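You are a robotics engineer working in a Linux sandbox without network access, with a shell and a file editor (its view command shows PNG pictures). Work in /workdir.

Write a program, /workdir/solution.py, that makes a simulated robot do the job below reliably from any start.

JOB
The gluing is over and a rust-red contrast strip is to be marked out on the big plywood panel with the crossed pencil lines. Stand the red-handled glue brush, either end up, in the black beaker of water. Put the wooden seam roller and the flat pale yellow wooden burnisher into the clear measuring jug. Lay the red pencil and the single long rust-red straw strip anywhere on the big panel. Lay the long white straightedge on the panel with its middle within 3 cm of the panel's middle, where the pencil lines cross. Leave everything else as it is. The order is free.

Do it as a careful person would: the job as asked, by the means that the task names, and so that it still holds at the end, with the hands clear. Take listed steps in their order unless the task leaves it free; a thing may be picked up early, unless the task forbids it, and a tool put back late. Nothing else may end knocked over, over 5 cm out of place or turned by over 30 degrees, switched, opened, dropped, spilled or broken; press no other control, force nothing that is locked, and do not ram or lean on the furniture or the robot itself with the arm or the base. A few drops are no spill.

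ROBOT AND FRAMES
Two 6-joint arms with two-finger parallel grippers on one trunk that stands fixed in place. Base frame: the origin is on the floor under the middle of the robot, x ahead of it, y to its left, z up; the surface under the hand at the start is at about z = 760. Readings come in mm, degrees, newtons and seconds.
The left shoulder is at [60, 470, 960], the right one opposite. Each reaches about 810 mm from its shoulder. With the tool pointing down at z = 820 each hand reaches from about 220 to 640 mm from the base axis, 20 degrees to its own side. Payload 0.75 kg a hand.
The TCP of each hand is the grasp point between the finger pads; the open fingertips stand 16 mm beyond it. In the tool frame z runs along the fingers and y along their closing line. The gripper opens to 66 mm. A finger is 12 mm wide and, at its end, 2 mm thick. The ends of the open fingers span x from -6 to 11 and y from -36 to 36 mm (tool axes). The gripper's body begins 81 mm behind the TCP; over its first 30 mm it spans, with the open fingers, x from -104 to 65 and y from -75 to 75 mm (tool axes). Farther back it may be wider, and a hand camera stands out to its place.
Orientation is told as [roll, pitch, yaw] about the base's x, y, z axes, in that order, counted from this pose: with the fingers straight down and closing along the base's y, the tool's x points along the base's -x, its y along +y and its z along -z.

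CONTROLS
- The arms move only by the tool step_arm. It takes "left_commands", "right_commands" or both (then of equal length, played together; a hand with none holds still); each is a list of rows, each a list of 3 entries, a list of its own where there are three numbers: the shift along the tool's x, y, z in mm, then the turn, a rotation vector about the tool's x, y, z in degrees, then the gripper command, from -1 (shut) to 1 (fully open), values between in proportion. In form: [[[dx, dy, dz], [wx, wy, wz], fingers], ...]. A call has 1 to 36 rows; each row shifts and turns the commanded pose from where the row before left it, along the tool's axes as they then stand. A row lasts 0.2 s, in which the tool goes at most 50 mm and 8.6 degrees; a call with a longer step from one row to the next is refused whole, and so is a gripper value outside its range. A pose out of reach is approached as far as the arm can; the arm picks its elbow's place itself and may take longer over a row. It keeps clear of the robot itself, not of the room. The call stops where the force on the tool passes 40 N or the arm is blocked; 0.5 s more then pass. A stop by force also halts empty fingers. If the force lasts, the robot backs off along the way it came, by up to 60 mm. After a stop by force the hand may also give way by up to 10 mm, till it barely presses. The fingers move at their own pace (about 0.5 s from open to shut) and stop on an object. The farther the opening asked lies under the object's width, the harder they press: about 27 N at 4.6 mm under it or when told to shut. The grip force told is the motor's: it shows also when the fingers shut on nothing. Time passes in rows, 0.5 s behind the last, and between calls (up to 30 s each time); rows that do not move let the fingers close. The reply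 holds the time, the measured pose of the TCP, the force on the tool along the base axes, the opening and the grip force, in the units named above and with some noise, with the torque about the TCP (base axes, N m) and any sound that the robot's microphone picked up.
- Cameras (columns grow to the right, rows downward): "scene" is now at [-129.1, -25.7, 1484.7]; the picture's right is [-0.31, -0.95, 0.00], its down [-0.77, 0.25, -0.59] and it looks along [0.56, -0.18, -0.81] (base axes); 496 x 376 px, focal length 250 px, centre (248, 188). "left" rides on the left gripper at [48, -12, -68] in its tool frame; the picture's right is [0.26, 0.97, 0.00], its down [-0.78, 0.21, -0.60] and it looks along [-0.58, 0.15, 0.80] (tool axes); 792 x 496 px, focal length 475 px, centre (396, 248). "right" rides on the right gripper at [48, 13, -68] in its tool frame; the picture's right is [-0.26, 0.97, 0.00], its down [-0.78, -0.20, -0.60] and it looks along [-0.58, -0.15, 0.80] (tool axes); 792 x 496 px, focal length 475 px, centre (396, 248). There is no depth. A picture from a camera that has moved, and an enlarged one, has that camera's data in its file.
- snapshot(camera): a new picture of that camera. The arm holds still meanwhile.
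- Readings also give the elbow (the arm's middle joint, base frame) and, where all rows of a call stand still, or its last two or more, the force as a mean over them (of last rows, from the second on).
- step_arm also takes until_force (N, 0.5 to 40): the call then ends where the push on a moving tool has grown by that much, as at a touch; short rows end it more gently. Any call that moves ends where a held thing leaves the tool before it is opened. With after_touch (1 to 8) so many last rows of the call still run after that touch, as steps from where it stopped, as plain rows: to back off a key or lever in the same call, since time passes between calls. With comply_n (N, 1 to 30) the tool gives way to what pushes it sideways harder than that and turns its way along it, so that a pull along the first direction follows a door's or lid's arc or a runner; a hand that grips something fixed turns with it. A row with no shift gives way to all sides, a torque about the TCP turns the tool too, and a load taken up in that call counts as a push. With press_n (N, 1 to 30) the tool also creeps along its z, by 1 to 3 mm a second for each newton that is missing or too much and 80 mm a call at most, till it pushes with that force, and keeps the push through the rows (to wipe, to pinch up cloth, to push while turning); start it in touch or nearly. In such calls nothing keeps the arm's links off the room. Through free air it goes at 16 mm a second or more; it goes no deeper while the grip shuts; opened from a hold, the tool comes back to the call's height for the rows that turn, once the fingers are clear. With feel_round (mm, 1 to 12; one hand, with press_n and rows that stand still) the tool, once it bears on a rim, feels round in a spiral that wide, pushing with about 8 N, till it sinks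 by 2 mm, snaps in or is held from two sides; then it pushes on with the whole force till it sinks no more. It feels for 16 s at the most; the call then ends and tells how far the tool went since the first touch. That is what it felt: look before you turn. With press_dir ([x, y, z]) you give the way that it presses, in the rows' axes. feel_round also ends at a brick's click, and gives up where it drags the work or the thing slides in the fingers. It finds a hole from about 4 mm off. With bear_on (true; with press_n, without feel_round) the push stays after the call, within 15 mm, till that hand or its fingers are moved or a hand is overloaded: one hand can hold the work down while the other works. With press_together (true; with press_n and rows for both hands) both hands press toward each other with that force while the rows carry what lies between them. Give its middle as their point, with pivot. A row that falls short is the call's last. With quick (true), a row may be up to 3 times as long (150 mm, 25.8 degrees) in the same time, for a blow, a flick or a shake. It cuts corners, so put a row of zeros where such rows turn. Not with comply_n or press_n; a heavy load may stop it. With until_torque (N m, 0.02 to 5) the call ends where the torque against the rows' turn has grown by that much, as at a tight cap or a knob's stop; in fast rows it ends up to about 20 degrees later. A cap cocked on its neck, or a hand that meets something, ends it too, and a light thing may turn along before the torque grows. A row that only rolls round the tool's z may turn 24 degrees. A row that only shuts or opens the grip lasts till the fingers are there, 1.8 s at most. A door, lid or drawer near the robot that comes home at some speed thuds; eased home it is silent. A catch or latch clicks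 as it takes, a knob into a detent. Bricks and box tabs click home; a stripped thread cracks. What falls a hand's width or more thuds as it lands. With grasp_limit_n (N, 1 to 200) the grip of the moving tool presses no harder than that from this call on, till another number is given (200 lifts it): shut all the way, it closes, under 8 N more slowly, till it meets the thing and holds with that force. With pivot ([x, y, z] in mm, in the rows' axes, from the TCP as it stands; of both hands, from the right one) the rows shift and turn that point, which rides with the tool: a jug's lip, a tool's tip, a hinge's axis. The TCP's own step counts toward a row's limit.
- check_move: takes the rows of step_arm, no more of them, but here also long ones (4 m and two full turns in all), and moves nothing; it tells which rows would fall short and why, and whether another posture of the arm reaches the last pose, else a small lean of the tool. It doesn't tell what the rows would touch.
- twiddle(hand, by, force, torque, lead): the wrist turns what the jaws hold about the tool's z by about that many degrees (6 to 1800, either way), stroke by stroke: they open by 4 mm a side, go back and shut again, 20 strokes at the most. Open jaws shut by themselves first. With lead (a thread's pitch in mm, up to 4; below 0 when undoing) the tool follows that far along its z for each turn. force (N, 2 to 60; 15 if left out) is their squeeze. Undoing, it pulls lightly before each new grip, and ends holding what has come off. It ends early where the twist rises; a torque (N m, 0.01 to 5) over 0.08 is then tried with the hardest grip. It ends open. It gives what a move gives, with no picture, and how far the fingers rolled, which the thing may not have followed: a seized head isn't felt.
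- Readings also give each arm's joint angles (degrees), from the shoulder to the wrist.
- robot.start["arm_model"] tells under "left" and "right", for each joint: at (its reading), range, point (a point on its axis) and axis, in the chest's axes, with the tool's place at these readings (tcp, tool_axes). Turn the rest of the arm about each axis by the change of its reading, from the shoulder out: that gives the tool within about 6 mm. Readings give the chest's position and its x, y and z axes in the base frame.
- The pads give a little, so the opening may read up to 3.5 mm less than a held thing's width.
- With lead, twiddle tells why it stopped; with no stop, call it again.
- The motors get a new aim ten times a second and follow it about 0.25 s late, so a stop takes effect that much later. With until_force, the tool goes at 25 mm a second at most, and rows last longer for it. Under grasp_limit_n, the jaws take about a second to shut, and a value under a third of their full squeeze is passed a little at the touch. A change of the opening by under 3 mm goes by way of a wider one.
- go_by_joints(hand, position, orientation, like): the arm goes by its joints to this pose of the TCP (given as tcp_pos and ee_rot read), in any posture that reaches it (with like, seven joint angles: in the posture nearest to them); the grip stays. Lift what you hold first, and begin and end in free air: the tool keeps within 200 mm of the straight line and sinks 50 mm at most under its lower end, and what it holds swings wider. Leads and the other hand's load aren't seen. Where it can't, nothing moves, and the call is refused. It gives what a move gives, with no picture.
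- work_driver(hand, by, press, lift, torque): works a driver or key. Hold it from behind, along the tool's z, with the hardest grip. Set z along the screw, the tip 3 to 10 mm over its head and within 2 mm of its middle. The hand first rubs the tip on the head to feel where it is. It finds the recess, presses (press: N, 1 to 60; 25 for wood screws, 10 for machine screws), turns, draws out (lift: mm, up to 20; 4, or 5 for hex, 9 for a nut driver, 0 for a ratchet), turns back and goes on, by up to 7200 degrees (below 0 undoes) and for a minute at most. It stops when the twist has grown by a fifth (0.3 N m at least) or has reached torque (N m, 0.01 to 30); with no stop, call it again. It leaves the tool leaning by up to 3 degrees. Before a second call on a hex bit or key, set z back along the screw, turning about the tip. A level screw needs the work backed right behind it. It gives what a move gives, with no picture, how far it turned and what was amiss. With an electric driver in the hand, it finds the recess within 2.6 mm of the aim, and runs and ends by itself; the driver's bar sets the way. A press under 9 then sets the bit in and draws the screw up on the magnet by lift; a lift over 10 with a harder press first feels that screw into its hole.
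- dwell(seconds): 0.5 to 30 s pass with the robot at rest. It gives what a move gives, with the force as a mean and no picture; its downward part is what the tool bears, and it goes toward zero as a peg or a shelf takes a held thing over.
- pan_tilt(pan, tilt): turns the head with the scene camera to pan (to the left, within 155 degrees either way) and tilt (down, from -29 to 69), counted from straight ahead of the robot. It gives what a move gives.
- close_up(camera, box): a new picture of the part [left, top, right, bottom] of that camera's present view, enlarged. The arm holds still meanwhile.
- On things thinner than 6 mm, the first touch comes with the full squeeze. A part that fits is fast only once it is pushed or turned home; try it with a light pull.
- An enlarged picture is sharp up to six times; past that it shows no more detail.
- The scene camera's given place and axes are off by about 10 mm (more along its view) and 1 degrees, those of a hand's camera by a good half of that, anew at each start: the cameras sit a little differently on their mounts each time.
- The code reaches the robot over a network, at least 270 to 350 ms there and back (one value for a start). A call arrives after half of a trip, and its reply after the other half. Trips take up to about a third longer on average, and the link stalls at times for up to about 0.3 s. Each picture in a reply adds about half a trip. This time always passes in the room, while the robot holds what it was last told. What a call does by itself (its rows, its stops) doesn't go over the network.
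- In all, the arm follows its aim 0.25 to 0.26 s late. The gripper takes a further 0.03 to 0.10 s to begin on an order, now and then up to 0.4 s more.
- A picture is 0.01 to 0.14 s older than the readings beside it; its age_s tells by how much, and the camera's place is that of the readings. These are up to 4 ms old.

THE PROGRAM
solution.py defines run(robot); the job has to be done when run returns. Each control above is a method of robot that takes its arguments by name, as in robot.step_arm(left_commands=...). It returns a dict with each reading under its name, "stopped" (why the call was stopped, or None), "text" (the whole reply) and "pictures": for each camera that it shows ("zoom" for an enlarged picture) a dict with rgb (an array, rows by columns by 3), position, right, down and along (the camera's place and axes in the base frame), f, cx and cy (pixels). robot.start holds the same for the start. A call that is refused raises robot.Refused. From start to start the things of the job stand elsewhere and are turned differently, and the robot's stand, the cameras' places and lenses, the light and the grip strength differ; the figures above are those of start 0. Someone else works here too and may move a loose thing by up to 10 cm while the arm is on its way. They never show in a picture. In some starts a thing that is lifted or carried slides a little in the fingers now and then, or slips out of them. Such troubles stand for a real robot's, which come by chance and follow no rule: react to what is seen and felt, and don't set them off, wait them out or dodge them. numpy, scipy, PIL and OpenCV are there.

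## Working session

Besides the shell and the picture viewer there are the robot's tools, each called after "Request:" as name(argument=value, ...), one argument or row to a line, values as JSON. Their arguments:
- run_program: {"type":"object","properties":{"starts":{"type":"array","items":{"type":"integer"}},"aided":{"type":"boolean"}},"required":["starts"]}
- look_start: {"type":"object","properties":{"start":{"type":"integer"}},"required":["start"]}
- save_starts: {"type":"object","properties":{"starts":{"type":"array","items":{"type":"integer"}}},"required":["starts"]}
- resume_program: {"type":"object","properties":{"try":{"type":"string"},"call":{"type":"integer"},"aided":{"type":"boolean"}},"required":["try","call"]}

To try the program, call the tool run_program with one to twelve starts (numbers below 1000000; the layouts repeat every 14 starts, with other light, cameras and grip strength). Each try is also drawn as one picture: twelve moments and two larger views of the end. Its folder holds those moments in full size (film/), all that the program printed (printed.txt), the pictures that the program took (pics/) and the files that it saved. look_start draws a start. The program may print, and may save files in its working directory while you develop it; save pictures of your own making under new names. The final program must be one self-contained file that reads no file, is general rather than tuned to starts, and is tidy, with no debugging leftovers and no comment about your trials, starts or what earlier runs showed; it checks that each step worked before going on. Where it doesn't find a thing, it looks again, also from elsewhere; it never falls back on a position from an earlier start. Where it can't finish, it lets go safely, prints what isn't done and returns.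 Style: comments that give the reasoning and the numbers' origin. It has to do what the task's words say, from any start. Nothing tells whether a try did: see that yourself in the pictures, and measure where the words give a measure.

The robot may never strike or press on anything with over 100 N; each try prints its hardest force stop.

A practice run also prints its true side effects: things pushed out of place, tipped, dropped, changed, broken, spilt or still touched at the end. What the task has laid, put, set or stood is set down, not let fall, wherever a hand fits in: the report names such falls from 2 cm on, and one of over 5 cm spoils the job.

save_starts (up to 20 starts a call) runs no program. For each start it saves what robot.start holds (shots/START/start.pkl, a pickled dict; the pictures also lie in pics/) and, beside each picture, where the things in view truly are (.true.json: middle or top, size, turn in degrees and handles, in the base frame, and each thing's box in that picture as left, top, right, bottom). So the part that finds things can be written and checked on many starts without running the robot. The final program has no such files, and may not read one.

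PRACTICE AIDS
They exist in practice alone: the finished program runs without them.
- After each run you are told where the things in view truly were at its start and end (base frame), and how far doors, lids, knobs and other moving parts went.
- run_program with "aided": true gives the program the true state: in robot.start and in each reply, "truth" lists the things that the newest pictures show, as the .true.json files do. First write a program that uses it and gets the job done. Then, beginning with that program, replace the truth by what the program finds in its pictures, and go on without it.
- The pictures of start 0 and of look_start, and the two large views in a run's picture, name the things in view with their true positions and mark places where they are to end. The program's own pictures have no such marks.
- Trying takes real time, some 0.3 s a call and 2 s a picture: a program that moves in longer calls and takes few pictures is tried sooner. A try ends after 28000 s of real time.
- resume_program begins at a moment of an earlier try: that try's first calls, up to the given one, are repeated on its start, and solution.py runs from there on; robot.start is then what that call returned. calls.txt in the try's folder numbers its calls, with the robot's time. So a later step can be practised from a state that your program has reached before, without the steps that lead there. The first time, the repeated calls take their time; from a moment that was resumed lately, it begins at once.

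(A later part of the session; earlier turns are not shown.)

```bash
cd /workdir; wc -l src/*.py; cat src/a_base.py src/d_things.py
```

```text
  245 src/a_base.py
  251 src/b_arm.py
  200 src/c_map.py
  355 src/d_things.py
  176 src/e_space.py
  191 src/f_plan.py
  452 src/g_job.py
 1870 total
"""Clears the gluing tools away and sets the panel up for marking out.

The right arm does all the work. The scene camera gives a top-down map of the bench, scaled
and levelled on the panel. The hand camera, matched against that map, gives the arm's joint
errors, so that the fingers can be put where the map says. Each thing is then looked for
afresh, picked, carried, set down and checked, until a last look finds nothing left to do.

Units are mm and degrees. Places are in the map's frame, which is the base frame to within
the scene camera's error.
"""
from contextlib import suppress
from itertools import chain

import cv2
import numpy as np
from scipy import ndimage
from scipy.optimize import least_squares, minimize
from scipy.spatial.transform import Rotation

TABLE = 760.0                  # bench top, as given
PANEL = TABLE + 9.0            # top of the 9 mm plywood
PANEL_HALF = (200.0, 125.0)    # the panel measures 400 x 250
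UP = np.array([0.0, 0.0, 1.0])


class Setback(Exception):
    """A step did not work out; the thing is looked for and tried again."""


class Stop(Setback):
    """The robot ended a move by itself."""


# ---------------------------------------------------------------- geometry

# Most of these take one value or a whole batch, so that plans can be tried by the hundred.

def rot(axis, deg):
    i = 'xyz'.index(axis)
    j, k = (i + 1) % 3, (i + 2) % 3
    R = np.zeros(np.shape(deg) + (3, 3))
    R[..., i, i] = 1
    R[..., j, j] = R[..., k, k] = np.cos(np.radians(deg))
    R[..., k, j] = np.sin(np.radians(deg))
    R[..., j, k] = -R[..., k, j]
    return R


def back(R):
    return np.swapaxes(R, -1, -2)


def turned(R, v):
    return (R @ np.asarray(v)[..., None])[..., 0]


def spread_out(p, R, points):
    """Points given in the frame (p, R), in the outer frame."""
    return p[..., None, :] + points @ back(R)


def xyz(x, y, z):
    return np.stack(np.broadcast_arrays(x, y, z), -1).astype(float)


def turn(vector):
    """Rotation matrix of a rotation vector in degrees."""
    return cv2.Rodrigues(np.radians(np.asarray(vector, float)))[0]


def turn_of(R):
    return np.degrees(Rotation.from_matrix(R).as_rotvec())


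def unit(deg):
    return np.stack([np.cos(np.radians(deg)), np.sin(np.radians(deg))], -1)


def bearing(v):
    return np.degrees(np.arctan2(v[..., 1], v[..., 0]))


def wrap(deg, period=360):
    return (deg + period / 2) % period - period / 2


def length(v):
    return np.linalg.norm(v, axis=-1)


def at_height(xy, z):
    xy = np.asarray(xy, float)
    return np.concatenate([xy, np.broadcast_to(z, xy.shape[:-1])[..., None]], -1)


TOOL_DOWN = np.diag([-1.0, 1.0, -1.0])     # tool axes at orientation [0, 0, 0]


def pointing(heading, lean=0.0, toward=0.0):
    """Fingers down, hand camera looking to `heading`, then the tips swung by `lean` to `toward`."""
    return rot('z', toward) @ rot('y', -lean) @ rot('z', heading - toward) @ TOOL_DOWN


# ---------------------------------------------------------------- cameras and maps

class View:
    """One picture with its pinhole camera."""

    def __init__(self, picture, place=None, axes=None, gains=1.0):
        self.picture = picture
        self.rgb = np.rint(picture['rgb'] * np.float32(gains)).clip(0, 255).astype(np.uint8)
        self.f = picture['f']
        self.centre = np.array([picture['cx'], picture['cy']]) - 0.5
        self.place = np.array(picture['position'], float) if place is None else place
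        if axes is None:
            told = np.array([picture['right'], picture['down'], picture['along']]).T
            axes = Rotation.from_matrix(told).as_matrix()
        self.axes = axes
        self.clear = np.ones(self.rgb.shape[:2], np.uint8)
        self.tints = None

    def pixel(self, points):
        d = (np.asarray(points, float) - self.place) @ self.axes
        return self.centre + self.f * d[..., :2] / np.maximum(d[..., 2:], 1e-3)

    def ray(self, pixels):
        u = (np.asarray(pixels, float) - self.centre) / self.f
        return np.concatenate([u, np.ones_like(u[..., :1])], -1) @ self.axes.T

    def margin(self, pixels):
        """How many pixels inside the picture; not above 0 where outside or hidden."""
        h, w = self.rgb.shape[:2]
        u, v = pixels[..., 0], pixels[..., 1]
        inside = np.minimum(np.minimum(u, w - 1 - u), np.minimum(v, h - 1 - v))
        return inside * self.clear[v.clip(0, h - 1).astype(int), u.clip(0, w - 1).astype(int)]

    def outline(self, points):
        return cv2.convexHull(np.rint(self.pixel(points.reshape(-1, 3)).clip(-9999, 9999)).astype(np.int32))

    def hide(self, points):
        """Leaves out the part of the picture that a convex body with these corners covers."""
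        cv2.fillConvexPoly(self.clear, self.outline(points), 0)


def along_ray(origin, direction, z):
    return origin + direction * ((z - origin[2]) / direction[..., 2])[..., None]


def sample(image, pixels):
    """Bilinear values at an array of pixels with at least two leading axes."""
    flat = np.clip(pixels, -9, 9999).astype(np.float32).reshape(len(pixels), -1, 2)
    values = cv2.remap(image, flat, None, cv2.INTER_LINEAR, borderMode=cv2.BORDER_REPLICATE)
    return values.reshape(pixels.shape[:-1] + image.shape[2:])


def blur(image, sigma):
    return cv2.GaussianBlur(image.astype(np.float32), (0, 0), sigma)


def grow(mask, radius):
    size = 2 * int(round(radius)) + 1
    return cv2.dilate(mask.astype(np.uint8), cv2.getStructuringElement(cv2.MORPH_ELLIPSE, (size, size))) > 0


class Grid:
    """A top-down raster: columns run along x, rows along y."""

    def __init__(self, low, high, step):
        self.low, self.step = np.array(low, float), step
        nx, ny = np.ceil((np.array(high) - self.low) / step).astype(int)
        self.shape = (ny, nx)
        self.xy = np.stack(np.meshgrid(np.arange(nx), np.arange(ny)), -1) * step + self.low

    def cell(self, points):
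        return (np.asarray(points)[..., :2] - self.low) / self.step

    def place(self, cells):
        return np.asarray(cells) * self.step + self.low

    def read(self, raster, points):
        c = np.rint(self.cell(points)).astype(int)
        return raster[c[..., 1].clip(0, self.shape[0] - 1), c[..., 0].clip(0, self.shape[1] - 1)]

    def drape(self, views, z, images=None):
        """The views (or images made of them) projected on the plane z and blended; and where seen."""
        total, weight = 0.0, np.zeros(self.shape, np.float32)
        points = at_height(self.xy, z)
        for view, image in zip(views, images or [v.rgb for v in views]):
            pixels = view.pixel(points)
            w = np.clip(view.margin(pixels) - 1, 0, None).astype(np.float32) ** 2
            total = total + sample(image, pixels).reshape(self.shape + (-1,)) * w[..., None]
            weight += w
        return total / np.maximum(weight, 1e-6)[..., None], weight > 0


# What the right arm can work on, with room around it.
BENCH_LOW, BENCH_HIGH = (200, -780), (900, 280)
BENCH_EDGE = 265               # nearer than this the cameras see past the bench's front
PLYWOOD = (240, 204, 185)      # the panel's colour in a neutral picture; all colour limits go with this


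def white_balance(views):
    """Gains that undo a camera's colour cast and exposure, judged on the largest bright patch: the panel."""
    grid = Grid(BENCH_LOW, BENCH_HIGH, 4)
    rgb = grid.drape(views, PANEL)[0]
    level = blur(rgb.mean(2), 80 / grid.step)
    near = length(grid.xy - grid.place(cv2.minMaxLoc(level)[3])) < 150
    colour = np.median(rgb[near & (rgb.mean(2) >= 0.8 * level.max())], 0)
    gains = PLYWOOD / np.maximum(colour, 1)
    # Where red is cut off it may be any brighter, so it is left as it is, and green is not lowered.
    return np.r_[1, gains[1:] / gains[:2].min()] if colour[0] > 252 else gains


def thin_out(points, spacing):
    return points[np.unique(np.floor(points / spacing), axis=0, return_index=True)[1]]


def ramp(value, zero, one):
    return np.clip((value - zero) / (one - zero), 0, 1)


def climb(score, start, spread, rounds=10, count=200):
    """Cross-entropy search for the best parameters; `score` rates a whole batch of them at once."""
    random = np.random.default_rng(0)
    mean, root = np.array(start, float), np.diag(np.array(spread, float))
    for _ in range(rounds):
        tries = mean + random.standard_normal((count, len(root))) @ root
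        best = tries[np.argsort(-score(tries))[:count // 8]]
        mean, root = best.mean(0), (best - mean) / np.sqrt(len(best))
    return mean


def search(score, low, high, count=3000, restarts=4):
    """The best parameters within bounds: a scatter of tries, then a climb from the best few."""
    low, high = np.array(low, float), np.array(high, float)
    tries = np.random.default_rng(1).uniform(low, high, (count, len(low)))
    scores = np.concatenate([score(batch) for batch in np.array_split(tries, count // 250)])

    def bounded(x):
        inside = x.clip(low, high)
        return score(inside) - (np.abs(x - inside) / (high - low + 1e-9)).sum(1)

    tops = np.array([climb(bounded, x, 0.07 * (high - low), 12, 100).clip(low, high)
                     for x in tries[np.argsort(-scores)[:restarts]]])
    return tops[np.argmax(score(tops))]

# ---------------------------------------------------------------- finding the things

def tints(rgb):
    """How much each pixel has of each colour. Hue and saturation withstand shade and exposure."""
    r, g, b = blur(rgb, 0.6).transpose(2, 0, 1)
    hue = (g - b) / np.maximum(r - b, 1)       # 0 is red and 1 yellow; the plywood is at 0.37
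    saturation = (r - b) / (r + 10)            # the plywood's is 0.2
    lit = ramp(r, 50, 90)
    yellowness = ramp((g - b) / (r + 60), 0.115, 0.155) * lit      # shadows on the plywood stay under this
    return {'red': ramp(hue, 0.21, 0.15) * ramp(saturation, 0.25, 0.45) * lit,
            'rust': ramp(hue, 0.12, 0.19) * ramp(hue, 0.40, 0.33) * ramp(saturation, 0.28, 0.45) * lit,
            'beech': ramp(hue, 0.36, 0.44) * ramp(hue, 0.70, 0.60) * yellowness,
            'yellow': ramp(hue, 0.47, 0.57) * yellowness,
            'white': ramp(saturation, 0.12, 0.06) * ramp(saturation, -0.2, -0.12) * ramp(r, 110, 150)}


class Kind:
    """A long thing. Outlines are pairs of (mm along it from its middle, half width there)."""

    def __init__(self, name, thickness, flank, hold, outline, droop=0.0, **coloured):
        self.name, self.thickness = name, thickness
        self.hold = hold           # the stretch along it that is good to grip
        self.droop = droop         # how far its ends hang when it is carried
        self.flank = flank         # heights of its near and far contour in a slanting view
        self.outline = np.array(outline, float).T
        self.half = self.outline[0, -1]
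        self.stations = np.linspace(-self.half, self.half, int(self.half / 4) * 2 + 1)
        self.spine = 0 * self.stations     # how far aside its middle line runs at each station
        # For each colour, points that have it (weight 1) and points round it that do not (-1):
        # rows of place along and across, weight, and the outline's normal along and across.
        self.probes = {}
        for tint, edge in coloured.items():
            along, half = np.array(edge, float).T
            s = np.linspace(along[0] + 1, along[-1] - 1, int(np.clip(np.ptp(along) / 5, 3, 30)))
            w = np.interp(s, along, half)
            points = [(s, side * across, weight, 0, side) for side in (-1, 1)
                      for across, weight in ((0.3 * w, 1), (w - 1.2, 1), (w + 2, -1), (w + 5, -1))]
            points += [(along[end] + way * beyond, np.linspace(-0.6, 0.6, 4) * half[end], weight, way, 0)
                       for end, way in ((0, -1), (-1, 1)) for beyond, weight in ((-2, 1), (2.5, -1))]
            self.probes[tint] = np.concatenate([np.stack(np.broadcast_arrays(*p), 1) for p in points])

    def half_width(self, s):
        return np.interp(s, *self.outline)

    def spine_at(self, s):
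        return np.interp(s, self.stations, self.spine) if self.spine.any() else 0.0

    def bend_to(self, spine):
        for probes in self.probes.values():
            probes[:, 1] += np.interp(probes[:, 0], self.stations, spine - self.spine)
        self.spine = spine


# Sizes as measured in the pictures. The brush runs from handle to bristles, the roller from
# handle to wheel (its wire frame included), the burnisher from its blunt to its pointed end.
BRUSH = Kind('glue brush', 8, (-2.5, 2.5), (-70, 25), [(-91, 3), (-22, 6.2), (30, 4.2), (44, 10), (91, 10.5)],
             red=[(-91, 3), (-22, 6.2), (30, 4.2), (44, 9.3)], yellow=[(67, 10), (91, 10)])
HANDLE = [(-74.5, 3), (-70.5, 10.5), (-27, 12.3), (-10, 11.5), (8, 10), (28.5, 7.5)]
ROLLER = Kind('seam roller', 26, (-4, 4), (-61, 20), HANDLE + [(33, 8), (36, 25), (61, 25), (74.5, 19)],
              beech=HANDLE + [(31, 2), (42, 2), (45, 18), (74.5, 18)])
BURNISHER = Kind('burnisher', 9, (-3, 3), (-62, 50), [(-75, 10.5), (50, 12.7), (68, 8), (75, 2)],
                 yellow=[(-75, 10.5), (50, 12.7), (68, 8), (75, 2)])
PENCIL = Kind('pencil', 7.5, (-1.5, 1.5), (-45, 45), [(-86, 3.8), (86, 3.8)],
              red=[(-63, 3.8), (73, 3.8)], beech=[(73, 3.5), (85, 1.5)])
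STRAW = Kind('rust straw', 0.5, (0, 0), (-25, 25), [(-140, 4.5), (140, 4.5)], 35, rust=[(-140, 4.5), (140, 4.5)])
STRAIGHTEDGE = Kind('straightedge', 8, (4, 4), (-60, 60), [(-209, 20), (209, 20)], white=[(-205, 20), (205, 20)])
KINDS = [ROLLER, BURNISHER, BRUSH, STRAIGHTEDGE, PENCIL, STRAW]
LOOK_ALIKES = [{BRUSH, PENCIL}, {ROLLER, BURNISHER}]
FOUND = 0.5                    # a thing's own outline scores 0.7 to 0.95, chance likenesses under 0.5


class Thing:
    """A thing's pose: its middle, and axes along it, across it and through its thickness."""

    def __init__(self, kind, middle, axes, score=1.0):
        self.kind, self.middle, self.axes, self.score = kind, middle, axes, score

    @property
    def yaw(self):
        return bearing(self.axes[..., 0])

    def at(self, s, across=0.0, up=0.0):
        return spread_out(self.middle, self.axes, xyz(s, across, up))

    def pieces(self):
        """Its hull in four lengths, each of them about convex."""
        return np.array_split(self.hull().reshape(4, -1, 3), 4, axis=1)

    def hull(self):
        """Points on its four long edges; seen from the side, its ends are rounded."""
        kind, s = self.kind, self.kind.stations
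        half = np.minimum(kind.thickness / 2, kind.thickness / 5 + kind.half - np.abs(s))
        return np.concatenate([self.at(s, kind.spine + a * kind.half_width(s), b * half)
                               for a in (-1, 1) for b in (-1, 1)], -2)


def resting(kind, xy, yaw, panel):
    """The thing as it lies there: on the bench, on the panel, or tipped over the panel's edge."""
    s = kind.stations
    flat = Thing(kind, at_height(xy, 0), rot('z', yaw))
    floor = np.max([panel.floor(flat.at(s, side * 0.5 * kind.half_width(s))) for side in (-1, 1)], 0)
    # It comes to rest on the line that clears the floor everywhere and holds its middle lowest.
    slopes = np.array(sorted(np.linspace(-0.15, 0.15, 61), key=abs))
    heights = (floor - slopes[:, None] * s).max(1)
    i = np.argmin(heights.round(2))
    return Thing(kind, at_height(xy, heights[i] + kind.thickness / 2), flat.axes @ rot('y', -np.degrees(slopes[i])))


def probe_points(probes, poses, heights):
    """Where the probes lie for each of a batch of poses (x, y, yaw)."""
    x = poses[:, None]
    return at_height(x[..., :2] + probes[:, :1] * unit(x[..., 2]) + probes[:, 1:2] * unit(x[..., 2] + 90), heights)


def refine(thing, views, panel, share=0.4, slide=True):
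    """Fits the outline to the views, which have to show that share of it."""
    kind = thing.kind
    start = np.r_[thing.middle[:2], thing.yaw]
    parts = []
    for view in views:
        for tint, probes in kind.probes.items():
            points = thing.at(probes[:, 0], probes[:, 1])
            seen = view.margin(view.pixel(points)) > 4
            if seen.any():
                view.tints = view.tints or tints(view.rgb)
                far = (((points - view.place) @ thing.axes)[:, :2] * probes[:, 3:]).sum(1) > 0
                image = blur(view.tints[tint], 0.8 * view.f / length(thing.middle - view.place))
                parts.append((view, probes[seen], (points[:, 2] + np.take(kind.flank, far))[seen], image))
    weight = sum((part[1][:, 2] > 0).sum() for part in parts)
    if weight < share * sum((probes[:, 2] > 0).sum() for probes in kind.probes.values()):
        return Thing(kind, thing.middle, thing.axes, 0.0)

    def match(poses):
        return sum(sample(image, view.pixel(probe_points(probes, poses, heights))) @ probes[:, 2]
                   for view, probes, heights, image in parts) / weight

    # What the views leave open stays as it was: a shift of 10 mm costs a little of the score.
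    scale = np.array([10, 10, 600 / kind.half])
    best = climb(lambda poses: match(poses) - 0.01 * (((poses - start) / scale) ** 2).sum(1), start, 0.35 * scale, 7, 120)
    # Only the ends tell the place along it, so that is searched by itself.
    slides = np.arange(-kind.half, kind.half, 1.0) if slide else np.zeros(1)
    poses = best + slides[:, None] * np.r_[unit(best[2]), 0]
    scores = match(poses)
    moved = np.abs((poses - start)[:, :2] @ unit(best[2])) / kind.half
    best = poses[np.argmax(ndimage.gaussian_filter1d(scores, 2) - 0.1 * moved)]
    found = resting(kind, best[:2], best[2], panel)
    found.score = scores.max()
    return found


def trace_straw(viewpoints, panel):
    """The straw, if its whole length shows; `viewpoints` holds a list of views for each.

    Once pinched it is kinked and twisted and fits no outline, but it is still the one long thin
    rust line. It is glossy: the part that glares from one viewpoint has to come from another.
    """
    def direction(points):
        return bearing(np.linalg.svd(points - points.mean(0), full_matrices=False)[2][0])

    grid = Grid((BENCH_EDGE, BENCH_LOW[1]), BENCH_HIGH, 1.5)
    for floor in (TABLE, PANEL):
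        maps = [tints(grid.drape(views, floor + 1.5)[0]) for views in viewpoints]
        # Fringes of that colour also run along the pencil, and fainter ones along shadows.
        reds = [ndimage.binary_opening(m['red'] > 0.5, np.ones((3, 3))) for m in maps]
        line = np.any([(m['rust'] > 0.8) & ~grow(red, 2) for m, red in zip(maps, reds)], 0)
        blobs = ndimage.label(grow(line | np.any(reds, 0), 6))[0][line]
        for blob in np.nonzero(np.bincount(blobs) > 200)[0]:
            xy = grid.xy[line][blobs == blob]
            s = xy @ unit(direction(xy))
            off = np.abs(s - (s.min() + s.max()) / 2)
            middle = np.argsort(off)[:40]
            inset = panel.inset(xy[middle].mean(0))
            whole = 1.8 < np.ptp(s) / STRAW.half < 2.2 and off[middle].max() < 22
            if whole and len(xy) * grid.step ** 2 < 20 * np.ptp(s) and (inset < 0 if floor == TABLE else inset > -15):
                # Its pose is that of the middle piece, where it is gripped; the rest is kept as its shape.
                straw = resting(STRAW, xy[middle].mean(0), direction(xy[off < 30]), panel)
                along, across = ((xy - straw.middle[:2]) @ straw.axes[:2, :2]).T
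                STRAW.bend_to(np.array([np.median(across[np.argsort(np.abs(along - s))[:25]]) for s in STRAW.stations]))
                return straw
    return None


def find_things(views, panel, kinds=KINDS):
    """The things that show in views taken from one place, by kind."""
    grid = Grid((BENCH_EDGE, BENCH_LOW[1]), BENCH_HIGH, 1.5)
    maps = tints(grid.drape(views, PANEL + 2)[0])
    matches = []
    for kind in kinds:
        # Any pixel of the main colour may be the middle, with the thing running as the edges there do.
        image = maps[next(iter(kind.probes))]
        gy, gx = np.gradient(blur(image, 1.5))
        grain = np.degrees(np.arctan2(blur(2 * gx * gy, 14), blur(gx * gx - gy * gy, 14))) / 2 + 90
        cells = np.argwhere((image > 0.5) & (grid.xy[..., 0] > BENCH_EDGE + 30))
        cells = tuple(cells[::len(cells) // 4000 + 1].T)
        if len(cells[0]) == 0:
            continue
        poses = np.concatenate([np.c_[grid.xy[cells], grain[cells] + flip] for flip in (0, 180)])
        scores = sum(sample(maps[tint], grid.cell(probe_points(probes, poses, PANEL))) @ probes[:, 2]
                     for tint, probes in kind.probes.items())
        for _ in range(4):
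            x = poses[np.argmax(scores)]
            scores[(length(poses[:, :2] - x[:2]) < 0.7 * kind.half) & (np.abs(wrap(poses[:, 2] - x[2])) < 20)] = -np.inf
            match = refine(resting(kind, x[:2], x[2], panel), views, panel)
            if match.score > 0.3:       # once more, as its height is known only once its place is
                matches.append(refine(match, views, panel))
    found = {}
    for match in sorted(matches, key=lambda thing: -thing.score):
        taken = any({match.kind, kind} in LOOK_ALIKES and abs(wrap(match.yaw - other.yaw, 180)) < 10
                    and (np.abs((match.middle - other.middle) @ other.axes)[:2] < (80, 6)).all()
                    for kind, other in found.items())
        if match.score > FOUND and match.kind not in found and not taken:
            found[match.kind] = match
    return found


class Vessel:
    """A round vessel: inner radius at its floor and rim, and the circles (z, radius) that show."""

    def __init__(self, name, floor, rim, radii, circles, handle=None):
        self.name, self.floor, self.rim, self.radii = name, floor, rim, radii
        self.circles, self.handle = circles, handle
        self.xy, self.spout, self.contents = None, None, {}

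    def radius(self, z):
        return np.interp(z, (self.floor, self.rim), self.radii)

    def find(self, viewpoints, low=BENCH_LOW, high=BENCH_HIGH):
        """Its place and how well its circles show; `viewpoints` holds a list of views for each."""
        grid = Grid(np.array(low) - 70, np.array(high) + 70, 1.5)
        total = 0.0
        for views in viewpoints:
            for z, radius in self.circles:
                rgb, seen = grid.drape(views, z)
                # Both vessels are colourless and dim, which the round rolls of tape are not.
                plain = ~grow(~seen | (np.ptp(rgb, axis=2) > 0.2 * rgb.max(2) + 14) | (rgb.mean(2) > 190), 2)
                gy, gx = np.gradient(blur(np.log(rgb.mean(2) + 10), 0.7))
                edge = (gx + 1j * gy) ** 2
                edge = edge / (np.abs(edge) + 0.025 ** 2) * plain       # strong edges count no more than fair ones
                reach = int(radius / grid.step) + 3
                y, x = np.mgrid[-reach:reach + 1, -reach:reach + 1]
                ring = np.exp(-(np.hypot(x, y) - radius / grid.step) ** 2 / 1.5)
                ring = ring / ring.sum() * np.exp(2j * np.arctan2(y, x))
                for part in (np.real, np.imag):
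                    total = total + cv2.filter2D(part(edge).astype(np.float32), -1, part(ring).astype(np.float32),
                                                 borderType=cv2.BORDER_CONSTANT)
        peak = np.array(cv2.minMaxLoc(total)[3])
        near = np.clip(total - 0.8 * total.max(), 0, None) * (length(grid.xy - grid.place(peak)) < 5)
        return np.tensordot(near, grid.xy, 2) / (near.sum() + 1e-9), total.max() / len(self.circles) / len(viewpoints)

    def rim_radius(self, way):
        """The spout is a bulge of 10.5 mm in the jug's rim."""
        return self.circles[0][1] + 10.5 * np.exp(-(wrap(way) / 16) ** 2)

    def find_spout(self, views):
        """The clear handle hardly shows, but it is opposite the spout, and the rim shows as a light line."""
        ways, aside = np.arange(0, 360, 3), np.arange(-18, 19, 3)
        radii = self.rim_radius(aside) + np.array([-3.5, -0.5, 2.5])[:, None, None]
        line = at_height(self.xy + radii[..., None] * unit(ways[:, None] + aside), self.rim)
        total = 0.0
        for view in views:
            pixels = view.pixel(line)
            level = sample(np.log(blur(view.rgb.mean(2), 0.6) + 10), pixels)
            total = total + ((level[1] - level[::2].max(0)).clip(0, 0.05) * (view.margin(pixels[1]) > 6)).sum(1)
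        return ways[np.argmax(total)]

    def points(self):
        """Points on its wall and, if it has them, on spout and handle."""
        heights = np.r_[self.rim - np.array([0, 10, 25, 45, 65]), np.arange(TABLE + 3, self.rim - 75, 20)]
        points = [at_height(self.xy + (self.radius(z) + 1.5) * unit(np.arange(0, 360, 8)), z) for z in heights]
        if self.handle:
            aside = np.arange(-18, 19, 6)
            points.append(at_height(self.xy + self.rim_radius(aside)[:, None] * unit(self.spout + aside), self.rim))
            z, r = np.array(self.handle, float).T
            points += [at_height(self.xy - r[:, None] * unit(self.spout) + across * unit(self.spout + 90), z)
                       for across in (-13, 0, 13)]
        return np.concatenate(points)

    def content_points(self):
        return np.concatenate([np.zeros((0, 3))] + [thin_out(thing.hull(), 5) for thing in self.contents.values()])


# Sizes as measured in the pictures; the handle's outside as (z, distance from the jug's axis).
JUG = Vessel('jug', TABLE + 4, TABLE + 145, (45, 56.5), [(905, 59.5), (760, 50), (760, 39.5)],
             handle=[(896, 66), (897, 77), (894, 87), (885, 95), (870, 99), (850, 99), (830, 99), (810, 97)])
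BEAKER = Vessel('beaker', TABLE + 4, TABLE + 85, (26, 33), [(844, 35), (809, 31), (762, 29)])


class Likeness:
    """Rates batches of poses of a thing off the bench, held or standing, against some views.

    A thing in plain view scores nearly 1, and one that is not there below 0.
    """

    def __init__(self, kind, views, place):
        self.kind, self.parts = kind, []
        for view in views:
            # Under the hand and in a vessel it is dark, so these tests go by the colour's ratios alone.
            r, g, b = blur(view.rgb, 0.8).transpose(2, 0, 1)
            hue = (g - b) / np.maximum(r - b, 1)
            red = ramp((r - g) / (r + 12), 0.2, 0.3) * ramp(hue, 0.26, 0.18)
            wood = ramp((g - b) / (r + 25), 0.14, 0.22) * ramp(hue, 0.33, 0.43)
            pixels_per_mm = view.f / length(place - view.place)
            self.parts += [(view, probes, blur(red if tint == 'red' else wood, 0.8 * pixels_per_mm))
                           for tint, probes in kind.probes.items()]
        self.most = 0.65 * sum((probes[:, 2] > 0).sum() for _, probes, _ in self.parts)

    def __call__(self, things):
        total = 0.0
        for view, probes, image in self.parts:
            s, across, weight = probes[:, :3].T
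            spine = things.at(s)
            normal = np.cross(things.axes[..., 0], things.middle - view.place)
            side = normal / length(normal)[..., None]
            # The probes are turned to face the camera and drawn in to the width that it sees.
            w, facing = self.kind.half_width(s), (side * things.axes[..., 1]).sum(-1, keepdims=True) ** 2
            seen = np.sqrt(w ** 2 * facing + np.minimum(w, self.kind.thickness / 2) ** 2 * (1 - facing))
            pixels = view.pixel(spine + side[:, None] * (across + across.clip(-w, w) * (seen / w - 1))[..., None])
            tinted = sample(image, pixels)
            # A part seen end-on covers few pixels, and counts the less for it.
            share = length(normal)[:, None] / length(spine - view.place) * (view.margin(pixels) > 2)
            total = total + (np.where(weight > 0, tinted - 0.35, -0.5 * tinted) * share).sum(1)
        return total / self.most


def standing(kind, vessel, down, tilt, toward, spin, foot, aside, gap):
    """A thing with its `down` end (1 or -1) `gap` above the vessel's floor and its top tilted `toward`."""
    # Without spin, the face that lay upward, and the hand with it, looks away from the tilt.
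    axes = rot('z', toward) @ rot('y', tilt) @ rot('z', spin + 90 * (down + 1)) @ rot('y', 90 * down)
    lowest = Thing(kind, np.zeros(3), axes).hull()[..., 2].min(-1)
    middle = turned(rot('z', toward), xyz(foot, aside, 0)) - (kind.half * down)[..., None] * axes[..., 0]
    return Thing(kind, at_height(vessel.xy + middle[..., :2], vessel.floor + gap - lowest), axes)


def find_standing(kind, vessel, views):
    """The pose, leaning on the vessel's wall, in which the thing fits the views best."""
    for view in views:
        for piece in (piece for other in vessel.contents.values() for piece in other.pieces()):
            view.hide(piece)
    likeness = Likeness(kind, views, at_height(vessel.xy, vessel.rim))
    low, high = vessel.radii

    def build(x):
        down, foot_way, foot_out, top_way, top_out, spin, gap = x.T
        foot = np.sqrt(foot_out)[..., None] * (low - 3) * unit(foot_way)
        run = top_out[..., None] * unit(top_way) - foot
        toward, tilt = bearing(run), np.degrees(np.arctan2(length(run), vessel.rim - vessel.floor))
        return standing(kind, vessel, np.where(down > 0, 1, -1), tilt, toward, spin,
                        (foot * unit(toward)).sum(-1), (foot * unit(toward + 90)).sum(-1), gap)

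    x = search(lambda x: likeness(build(x)), [-1, -200, 0, -200, 0.5 * high, -100, 0],
               [1, 200, 1, 200, high + 10, 100, 12], count=10000, restarts=6)
    thing = build(x)
    thing.score = likeness(build(x[None]))[0] * len(views)      # the views' evidence adds up
    return thing
```

```bash
cd /workdir; cat src/e_space.py src/f_plan.py
```

```text
# ---------------------------------------------------------------- what is in the way

def foreground(view, panel):
    """Pixels that show neither the bare dark bench nor bare plywood."""
    r, g, b = blur(view.rgb, 0.8).transpose(2, 0, 1)
    top = np.maximum(r, b)
    inset = panel.inset(along_ray(view.place, view.ray(np.stack(np.indices(r.shape)[::-1], -1)), PANEL))
    bench = (inset < 8) & ((top < 45) | (top < 125) & (np.abs(r - b) < 0.25 * top + 8))
    plywood = (inset > -12) & (r - b > 0.05 * r) & (g - b < 0.135 * (r + 60)) & (r - g < 0.3 * r + 10)
    return ~(bench | plywood)


def find_clutter(views, hand_views, panel, things, vessels):
    """Points on everything else that stands or lies on the bench.

    Such things fill all the space that the pictures leave them: a place is free once any
    camera sees bare bench or plywood through it.
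    """
    masks = []
    for view in views:
        mask = foreground(view, panel).astype(np.uint8)
        for thing in things:
            for piece in thing.pieces():
                cv2.fillConvexPoly(mask, view.outline(piece), 0)
                cv2.polylines(mask, [view.outline(piece)], True, 0, 11)
        masks.append(mask)
    judges = list(zip(views, masks)) + [(view, foreground(view, panel).astype(np.uint8)) for view in hand_views]
    grid = Grid((BENCH_EDGE + 30, BENCH_LOW[1]), BENCH_HIGH, 3)
    floor = panel.floor(grid.xy)
    taken = grid.drape(views, floor, masks)[0][..., 0] > 0.5
    for vessel in vessels:
        taken &= length(grid.xy - vessel.xy) > vessel.radii[1] + 8
    taken = ndimage.binary_opening(taken, np.ones((2, 1))) | ndimage.binary_opening(taken, np.ones((1, 2)))
    solid = [taken]
    generous = [(view, grow(mask, 1)) for view, mask in judges]
    for height in np.arange(7, 260, 6):
        taken = taken.copy()
        points = at_height(grid.xy[taken], floor[taken] + height)
        stays = np.ones(len(points), bool)
        for view, mask in generous:
            pixels = view.pixel(points)
            seen = view.margin(pixels) > 2
            stays[seen] &= mask[tuple(np.rint(pixels[seen]).astype(int).T[::-1])]
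        taken[taken] = stays
        solid.append(taken)
    solid = np.array(solid)
    solid[0] &= grow(solid[1], 1) | (panel.inset(grid.xy) > 3)      # on the bench, mere glare has no height
    posts = []
    blobs, count = ndimage.label(grow(solid[7], 5))
    for blob in range(1, count + 1):
        cells = (blobs == blob) & solid[7]
        post = fit_post(grid.xy[cells].mean(0), judges) if cells.sum() > 60 else None
        if post is not None:
            xy, radius, top = post
            # What the hull has behind it, as the scene camera sees it, was only its shadow.
            away = unit(bearing(xy - views[0].place[:2]))
            behind = np.clip((grid.xy - xy) @ away, 0, top - TABLE + 10)
            solid &= length(grid.xy - xy - behind[..., None] * away) > radius + 15
            rings = [(z, radius) for z in np.arange(top, TABLE, -9)] + [(top, radius * k) for k in (0.2, 0.5, 0.8)]
            posts += [at_height(xy + r * unit(np.arange(0, 360, 9)), z) for z, r in rings]
    level, row, column = np.nonzero(solid & ~ndimage.binary_erosion(solid))
    return np.concatenate(posts + [thin_out(at_height(grid.xy[row, column], floor[row, column] + 1 + 6 * level), 7)])


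def fit_post(xy, judges):
    """Middle, radius and top of an upright round thing such as a stack of tape, if one fits the masks."""
    # Its contour: the far half of its top, its two sides, and the near half of its foot.
    angles = np.r_[np.linspace(-80, 80, 12), [-95] * 5, [95] * 5, np.linspace(110, 250, 8)]
    heights = np.r_[[1] * 12, np.tile(np.linspace(0.1, 0.9, 5), 2), [0] * 8]
    judges = [(view, blur(mask, 2)) for view, mask in judges if length(view.place[:2] - xy) > 110]

    def match(x):
        total, weight = 0.0, 20.0
        for view, mask in judges:
            out = unit(bearing(x[:, :2] - view.place[:2])[:, None] + angles)
            inner, outer = (view.pixel(at_height(x[:, None, :2] + (x[:, 2, None, None] + step) * out,
                                                 TABLE + heights * x[:, 3:])) for step in (-4, 4))
            seen = np.minimum(view.margin(inner), view.margin(outer)) > 2
            total += ((sample(mask, inner) - sample(mask, outer)) * seen).sum(1)
            weight += seen.sum(1)
        return total / weight

    x = search(match, np.r_[xy - 45, 25, 40], np.r_[xy + 25, 65, 180], count=1000, restarts=2)
    taller = np.array([np.r_[x[:3], height] for height in range(40, 200, 2)])
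    x = climb(match, taller[np.argmax(match(taller))], [2, 2, 1, 3], 5, 100)
    return (x[:2], x[2], TABLE + x[3]) if match(x[None])[0] > 0.4 else None


# The robot keeps its hand from its own stand's front edge (x, z) and from the arm's foot; found with check_move.
STAND_EDGE, FOOT_RADIUS = (152.0, 876.0), 122.0
FAR = 40.0                     # more room than this makes no difference


class Space:
    """Tells how much room, in mm, batches of poses leave to a cloud of obstacle points."""

    def __init__(self, arm, panel, points):
        self.arm, self.panel, self.points = arm, panel, points

    def around(self, place, radius):
        """The same space, with only what is near; this makes searches quick."""
        return Space(self.arm, self.panel, self.points[length(self.points[:, :2] - place[:2]) < radius])

    def seen_from(self, p, R):
        return back(R).astype(np.float32) @ (self.points.T - p[..., None]).astype(np.float32)

    def hand_room(self, p, R, inner, outer):
        """For the hand with its fingers anywhere between two openings; the tips may touch the floor."""
        x, y, z = np.moveaxis(self.seen_from(p, R), -2, 0)
        inner, outer = np.float32(inner)[..., None] / 2, np.float32(outer)[..., None] / 2
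        flare = np.clip((TIP - z) / 71, 0, 1)      # to 44 wide and 33 thick, 71 above the tip
        room = np.maximum.reduce([np.abs(x - 2.5 * (1 - flare)) - 6.5 - 15.5 * flare, inner - np.abs(y),
                                  np.abs(y) - outer - 3 - 30 * flare, z - TIP, -81 - z])
        for low, high in HAND_BOXES.tolist():
            room = np.minimum(room, np.maximum.reduce([np.abs(v - (a + b) / 2) - (b - a) / 2
                                                       for v, a, b in zip((x, y, z), low, high)]))
        corners = spread_out(p, R, HAND_CORNERS)
        return np.minimum(room.min(-1, initial=FAR), (corners[..., 2] - self.panel.floor(corners)).min(-1) - 4)

    def arm_room(self, q):
        """For the joints (a degree counting as 3 mm), from the robot's body, and for the forearm, 38 in radius."""
        corners = spread_out(*forward(q)[:2], HAND_CORNERS)
        body = np.minimum((corners[..., ::2] - STAND_EDGE).max(-1), length(corners[..., :2] - SHOULDER[:2]) - FOOT_RADIUS)
        # A stretched arm is stopped by its own friction now and then, so that is the last choice.
        bent = np.interp(q[..., 2], [LOWEST[2], STRETCHED - 9, STRETCHED, STRETCHED + 43], [3, 4.5, 10, FAR])
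        room = np.minimum.reduce([3 * leeway(q) + 6, bent, body.min(-1) - self.arm.caution])
        elbow, wrist = forward(q + self.arm.errors[:6])[2:]
        tall = self.points[self.points[:, 2] > TABLE + 70][::3] - self.arm.errors[12:15]
        for share in (0, 0.15, 0.3, 0.5):
            place = wrist + share * (elbow - wrist)
            room = np.minimum(room, length(tall - place[..., None, :]).min(-1, initial=99) - 42)
        return np.minimum(room, FAR)

    def thing_room(self, thing, flat=False):
        """For a thing; with `flat`, as seen from above."""
        s, across, up = np.moveaxis(self.seen_from(thing.middle, thing.axes), -2, 0)
        kind = thing.kind
        room = np.maximum(np.abs(s) - kind.half, np.abs(across - kind.spine_at(s)) - kind.half_width(s))
        return (room if flat else np.maximum(room, np.abs(up) - kind.thickness / 2)).min(-1, initial=FAR)

    def route(self, goal, grasp=None):
        """Joint stations from where the arm is to `goal`, as direct as leaves room."""
        arm = self.arm
        start = arm.q

        def room_at(q):
            p, R = arm.true_pose(q)
            room = np.minimum(self.hand_room(p, R, 0, arm.opening), self.arm_room(q) + 10)
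            lows = spread_out(p, R, fingertips(arm.opening))
            if grasp:
                load = grasp.load(p - grasp.kind.droop * UP, R)
                room, lows = np.minimum(room, self.thing_room(load)), np.concatenate([lows, load.hull()], -2)
            return np.minimum(room, lows[..., 2].min(-1) - PANEL)

        def raised(q, rise, draw):
            p, R = arm.true_pose(q)
            return arm.joints(p + rise * UP + draw * at_height(unit(bearing(SHOULDER - p)), 0), R)

        choices = [[]]
        for rise in (50, 100, 160, 230):
            for draw in (0, rise / 2):
                first, middle, last = (raised(q, rise, draw) for q in (start, (start + goal) / 2, goal))
                choices += [[middle], [first], [last], [first, last], [first, middle, last]]
        needed = min(25, room_at(np.array([start, goal])).min() - 3)
        best = (-np.inf, None)
        for vias in choices:
            stations = [start] + vias + [goal]
            path = np.array([q for a, b in zip(stations, stations[1:]) for q in arm.swing_path(a, b, 15)])
            room = room_at(path).min()
            if room >= needed:
                return stations[1:]
            best = max(best, (room, stations[1:]), key=lambda pair: pair[0])
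        if best[0] < 5:
            raise Setback('there is no free way for the arm')
        return best[1]

# ---------------------------------------------------------------- plans

SLACK = 6.0                    # between each open finger and the thing, on the way down
LET_GO = 4.0                   # and when letting go
HOVER = 45.0                   # height above a grasp or a laying place from which the hand comes straight down
ENOUGH, LEAST = 10.0, 3.0      # room that plans strive for, and the least they accept (the hand is true to 2 mm)


class Grasp:
    """The tool's place and axes in the frame of the thing that it holds."""

    def __init__(self, kind, place, axes, width):
        self.kind, self.place, self.axes, self.width = kind, place, axes, width
        self.opening = np.minimum(width + 2 * SLACK, FULL_OPENING)

    def tool(self, thing):
        return thing.middle + turned(thing.axes, self.place), thing.axes @ self.axes

    def load(self, p, R):
        axes = R @ back(self.axes)
        return Thing(self.kind, p - turned(axes, self.place), axes)

    def tips_above_floor(self, thing, panel, opening):
        tips = spread_out(*self.tool(thing), np.concatenate([fingertips(self.width), fingertips(opening)], -2))
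        return (tips[..., 2] - np.where(panel.inset(tips) > -4, PANEL, TABLE)).min(-1)

    def room(self, space, thing, opening, rise=HOVER):
        """For hand and arm at this grasp of the thing, and on the way straight up from it."""
        p, R = self.tool(thing)
        rooms = [space.hand_room(p + z * UP, R, self.width, opening) for z in (0, 20)]
        rooms += [space.arm_room(space.arm.joints(p + z * UP, R)) for z in (0, rise)]
        return np.minimum.reduce(rooms)


def find_grasp(grasp, p, R, views):
    """The grasp as the views show it now: between the flat pads a thing can slide and swing."""
    before = grasp.load(p, R)
    likeness = Likeness(grasp.kind, views, p)
    pads = p + R @ [2.5, 0, TIP - 4]

    def build(x):
        along, up, aside, swing = x.T
        swung = R @ rot('y', swing) @ R.T
        return Thing(grasp.kind, pads + turned(swung, before.middle - pads + turned(before.axes, xyz(along, aside, up))),
                     swung @ before.axes)

    def score(x):
        # A change has to earn its place: one of the sizes here costs 4 % of a perfect match.
        return likeness(build(x)) - 0.04 * length(x / [8, 4, 2, 6])

    tops = np.array([climb(score, np.zeros(4), [4, 2, 1, 3]), search(score, [-40, -8, -2, -80], [40, 8, 2, 80])])
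    best = tops[np.argmax(score(tops))]
    now = build(best)
    note('held', best, likeness(build(np.array([best, 0 * best]))))
    return Grasp(grasp.kind, (p - now.middle) @ now.axes, now.axes.T @ R, grasp.width)


def grasping(space, thing, s, lean, flip, roll=0.0, anywhere=False):
    """The fingers across a thing at `s`, their tips leaning toward its far end; and the room for that."""
    kind = thing.kind
    width = 2 * np.maximum(kind.half_width(s - 6), kind.half_width(s + 6))
    axes = rot('x', roll) @ pointing(180 * (np.asarray(flip) > 0), lean, 0)
    # The tips go down past its underside as far as the floor lets them, but stay 1.5 mm above
    # that, so as to leave any straw there alone. Only for the straw itself they go right down.
    depth = min(kind.thickness / 2 + 3, 10)
    lower_corner = 6 * np.abs(np.sin(np.radians(lean)))
    higher_finger = width / 2 * np.abs(np.sin(np.radians(roll)))
    grasp = Grasp(kind, xyz(s, 0, lower_corner - higher_finger - depth) - axes @ [2.5, 0, TIP], axes, width)
    rise = np.maximum(1.5 * (kind is not STRAW) - grasp.tips_above_floor(thing, space.panel, grasp.opening), 0)
    grasp.place = grasp.place + rise[..., None] * UP
    bite = depth - rise + kind.thickness / 2       # how far the tips reach below its top
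    # The fingers widen by 12 degrees a side; where they lean over a wider part they would close on that.
    flank = s - np.sign(lean) * (8 + depth * np.tan(np.radians(np.abs(lean) + 12)))
    room = np.minimum(ENOUGH + 3 * (bite - min(0.75 * kind.thickness, 18) + 2.5),
                      ENOUGH + 4 - 2 * (kind.half_width(flank) - width / 2))
    return grasp, room if anywhere else np.minimum(room, grasp.room(space, thing, grasp.opening))


def merit(*rooms):
    """The tightest spot decides; the others count a little, so that the search can make headway."""
    rooms = np.minimum(np.broadcast_arrays(*rooms), ENOUGH + 4)
    return np.minimum(rooms.min(0), ENOUGH) + 0.2 * rooms.mean(0)


class Plan:
    """How to grasp a thing, where it is to go, and the least room left at either end."""

    def __init__(self, thing, grasp, goal, rooms, vessel=None):
        self.thing, self.grasp, self.goal, self.vessel = thing, grasp, goal, vessel
        self.room = np.minimum.reduce(np.broadcast_arrays(*rooms))


def plan_laying(space, thing, taken, held=None, then=None, anywhere=False):
    """To a place on the panel clear of the points `taken`, or for the straightedge to its middle.

    `held` is a grasp already made; `then` is one that has to be possible afterwards.
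    With `anywhere`, the grasp need not be possible where the thing lies now.
    """
    kind, panel = thing.kind, space.panel
    here, there = space.around(thing.middle, 270), space.around(panel.middle, 330)
    # It had better not lie on the flat straws of the marquetry, but it may.
    z = there.points[:, 2] - PANEL
    flat = Space(space.arm, panel, there.points[z < 16])
    ground = Space(space.arm, panel, np.concatenate([there.points[(z >= 16) & (z < 70)], taken]))
    reach, most_roll = (6, 14) if kind is STRAIGHTEDGE else (170, 0)

    def build(x):
        s, lean, flip, roll, dx, dy, yaw = x.T
        grasp, picking = (held, FAR) if held else grasping(here, thing, s, lean, flip, roll, anywhere)
        goal = Thing(kind, at_height(panel.middle + x[..., 4:6], PANEL + kind.thickness / 2), rot('z', thing.yaw + yaw))
        opening = grasp.width + 2 * LET_GO
        drop = np.maximum(-grasp.tips_above_floor(goal, panel, opening), 0)
        # A laid thing is given more room than the hand, as it may shift when it is let go.
        inset, free = panel.inset(goal.hull()).min(-1), ground.thing_room(goal)
        goal.middle = goal.middle + drop[..., None] * UP
        rooms = [picking, grasp.room(there, goal, opening), 0.7 * free, FAR if kind is STRAIGHTEDGE else 0.7 * inset]
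        if then:
            rooms.append(then.room(there, goal, then.opening))
        # Near the middle and upright is the firmest grasp; a short carry is the safest.
        cost = 0.05 * np.abs(s) + (0.12 if kind is STRAW else 0.03) * np.abs(lean) + 0.1 * np.abs(roll) + 0.1 * drop
        cost += 0.004 * np.abs(yaw) + 0.003 * length(goal.middle - thing.middle)
        cost += 0.02 * (FAR - free) + 0.15 * np.maximum(ENOUGH - flat.thing_room(goal), 0)
        if kind is STRAIGHTEDGE:       # turned, it sweeps over the bench; across the panel, it leaves the straw no room
            cost += 0.1 * np.hypot(dx, dy) + 0.1 * np.abs(yaw) + 0.08 * np.abs(wrap(goal.yaw - panel.angle, 180))
        if kind is STRAW:              # a kink from the pinch can throw its ends aside by some 40 mm
            cost += 0.12 * np.maximum(FAR - inset, 0) + 0.02 * (FAR - free)
        return Plan(thing, grasp, goal, rooms), merit(*rooms) - cost

    x = search(lambda x: build(x)[1], [kind.hold[0], -40, -1, -most_roll, -reach, -reach, -180],
               [kind.hold[1], 40, 1, most_roll, reach, reach, 180], count=6000)
    plan = build(x)[0]
    plan.x = x
    return plan


def plan_standing(space, thing, vessel, held=None, anywhere=False):
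    """Into a vessel: down to its floor and leaning close to its wall, so that it has no way to fall."""
    kind, panel = thing.kind, space.panel
    here, there = space.around(thing.middle, 270), space.around(vessel.xy, 190)
    there = Space(space.arm, panel, there.points[there.points[:, 2] > vessel.floor + 15])
    contents = Space(space.arm, panel, vessel.content_points())

    def build(x):
        s, lean, flip, down, tilt, toward, spin, foot, aside, gap = x.T
        down = np.where(down > 0, 1, -1)
        grasp, picking = (held, FAR) if held else grasping(here, thing, s, lean * down, flip, anywhere=anywhere)
        goal = standing(kind, vessel, down, tilt, toward, spin, foot, aside, gap)
        hull = goal.hull()
        wall = np.where(hull[..., 2] < vessel.rim + 3,
                        vessel.radius(hull[..., 2]) - length(hull[..., :2] - vessel.xy), FAR)
        beside = [contents.thing_room(Thing(kind, goal.middle + z * UP, goal.axes)) for z in (0, 25, 55, 90)]
        # It does no harm if the thing brushes the wall or what is in there; only the hand must not.
        rooms = [picking, wall.min(-1) + 5, np.minimum.reduce(beside) + 5,
                 grasp.room(there, goal, grasp.width + 2 * LET_GO, vessel.rim - vessel.floor + 20)]
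        topple = np.where(hull[..., 2] > vessel.rim - 50, wall, FAR).min(-1)
        cost = 0.3 * gap + 0.1 * topple + 0.03 * np.abs(lean) + 0.015 * np.abs(s)
        if kind is not BURNISHER:      # the brush is steadiest bristles down; wheel up, the roller blocks the jug
            cost += 3 * (down < 0)
        if vessel is BEAKER:       # the hand should not hide it from the head
            cost += np.maximum(unit(toward) @ unit(bearing(vessel.xy)) + 0.3, 0)
        cost += 1.5 * (grasp.axes[..., 0, 0] * down > 0)      # the hand camera should see the lower end
        return Plan(thing, grasp, goal, rooms, vessel), merit(*rooms) - cost

    r = vessel.radii[0]
    x = search(lambda x: build(x)[1], [kind.hold[0], -10, -1, -1, 6, -180, -80, 8 - r, 12 - r, 0],
               [kind.hold[1], 40, 1, 1, 30, 180, 80, 0.6 * r, r - 12, 16], count=6000, restarts=6)
    plan = build(x)[0]
    plan.x = x
    return plan


def plan_view(space, target, earlier=()):
    """A tool pose from which the hand camera sees the target past the fingers, as steeply as it can.

    It keeps about 40 degrees away from the lines of sight of the `earlier` views.
    """
    arm = space.arm

    def build(x):
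        heading, lean, toward, sideways = x.T
        R = pointing(heading, lean, toward)
        ray = turned(R @ arm.mount[1], xyz(sideways, -0.25, 1))       # in the picture's upper, free part
        ray /= length(ray)[..., None]
        p = target - 320 * ray - R @ arm.mount[0]
        room = np.minimum(space.hand_room(p, R, 0, FULL_OPENING) - 20, space.arm_room(arm.joints(p, R)))
        alike = sum(np.maximum(0.7 - length(ray - sight / length(sight)), 0)
                    for sight in (target - view.place for view in earlier))
        return (p, R), np.minimum(room, 15) - 10 * ray[..., 2] - np.abs(sideways) - 20 * alike

    return build(search(lambda x: build(x)[1], [-180, 0, -180, -0.4], [180, 45, 180, 0.4], 1500, 2))[0]
```

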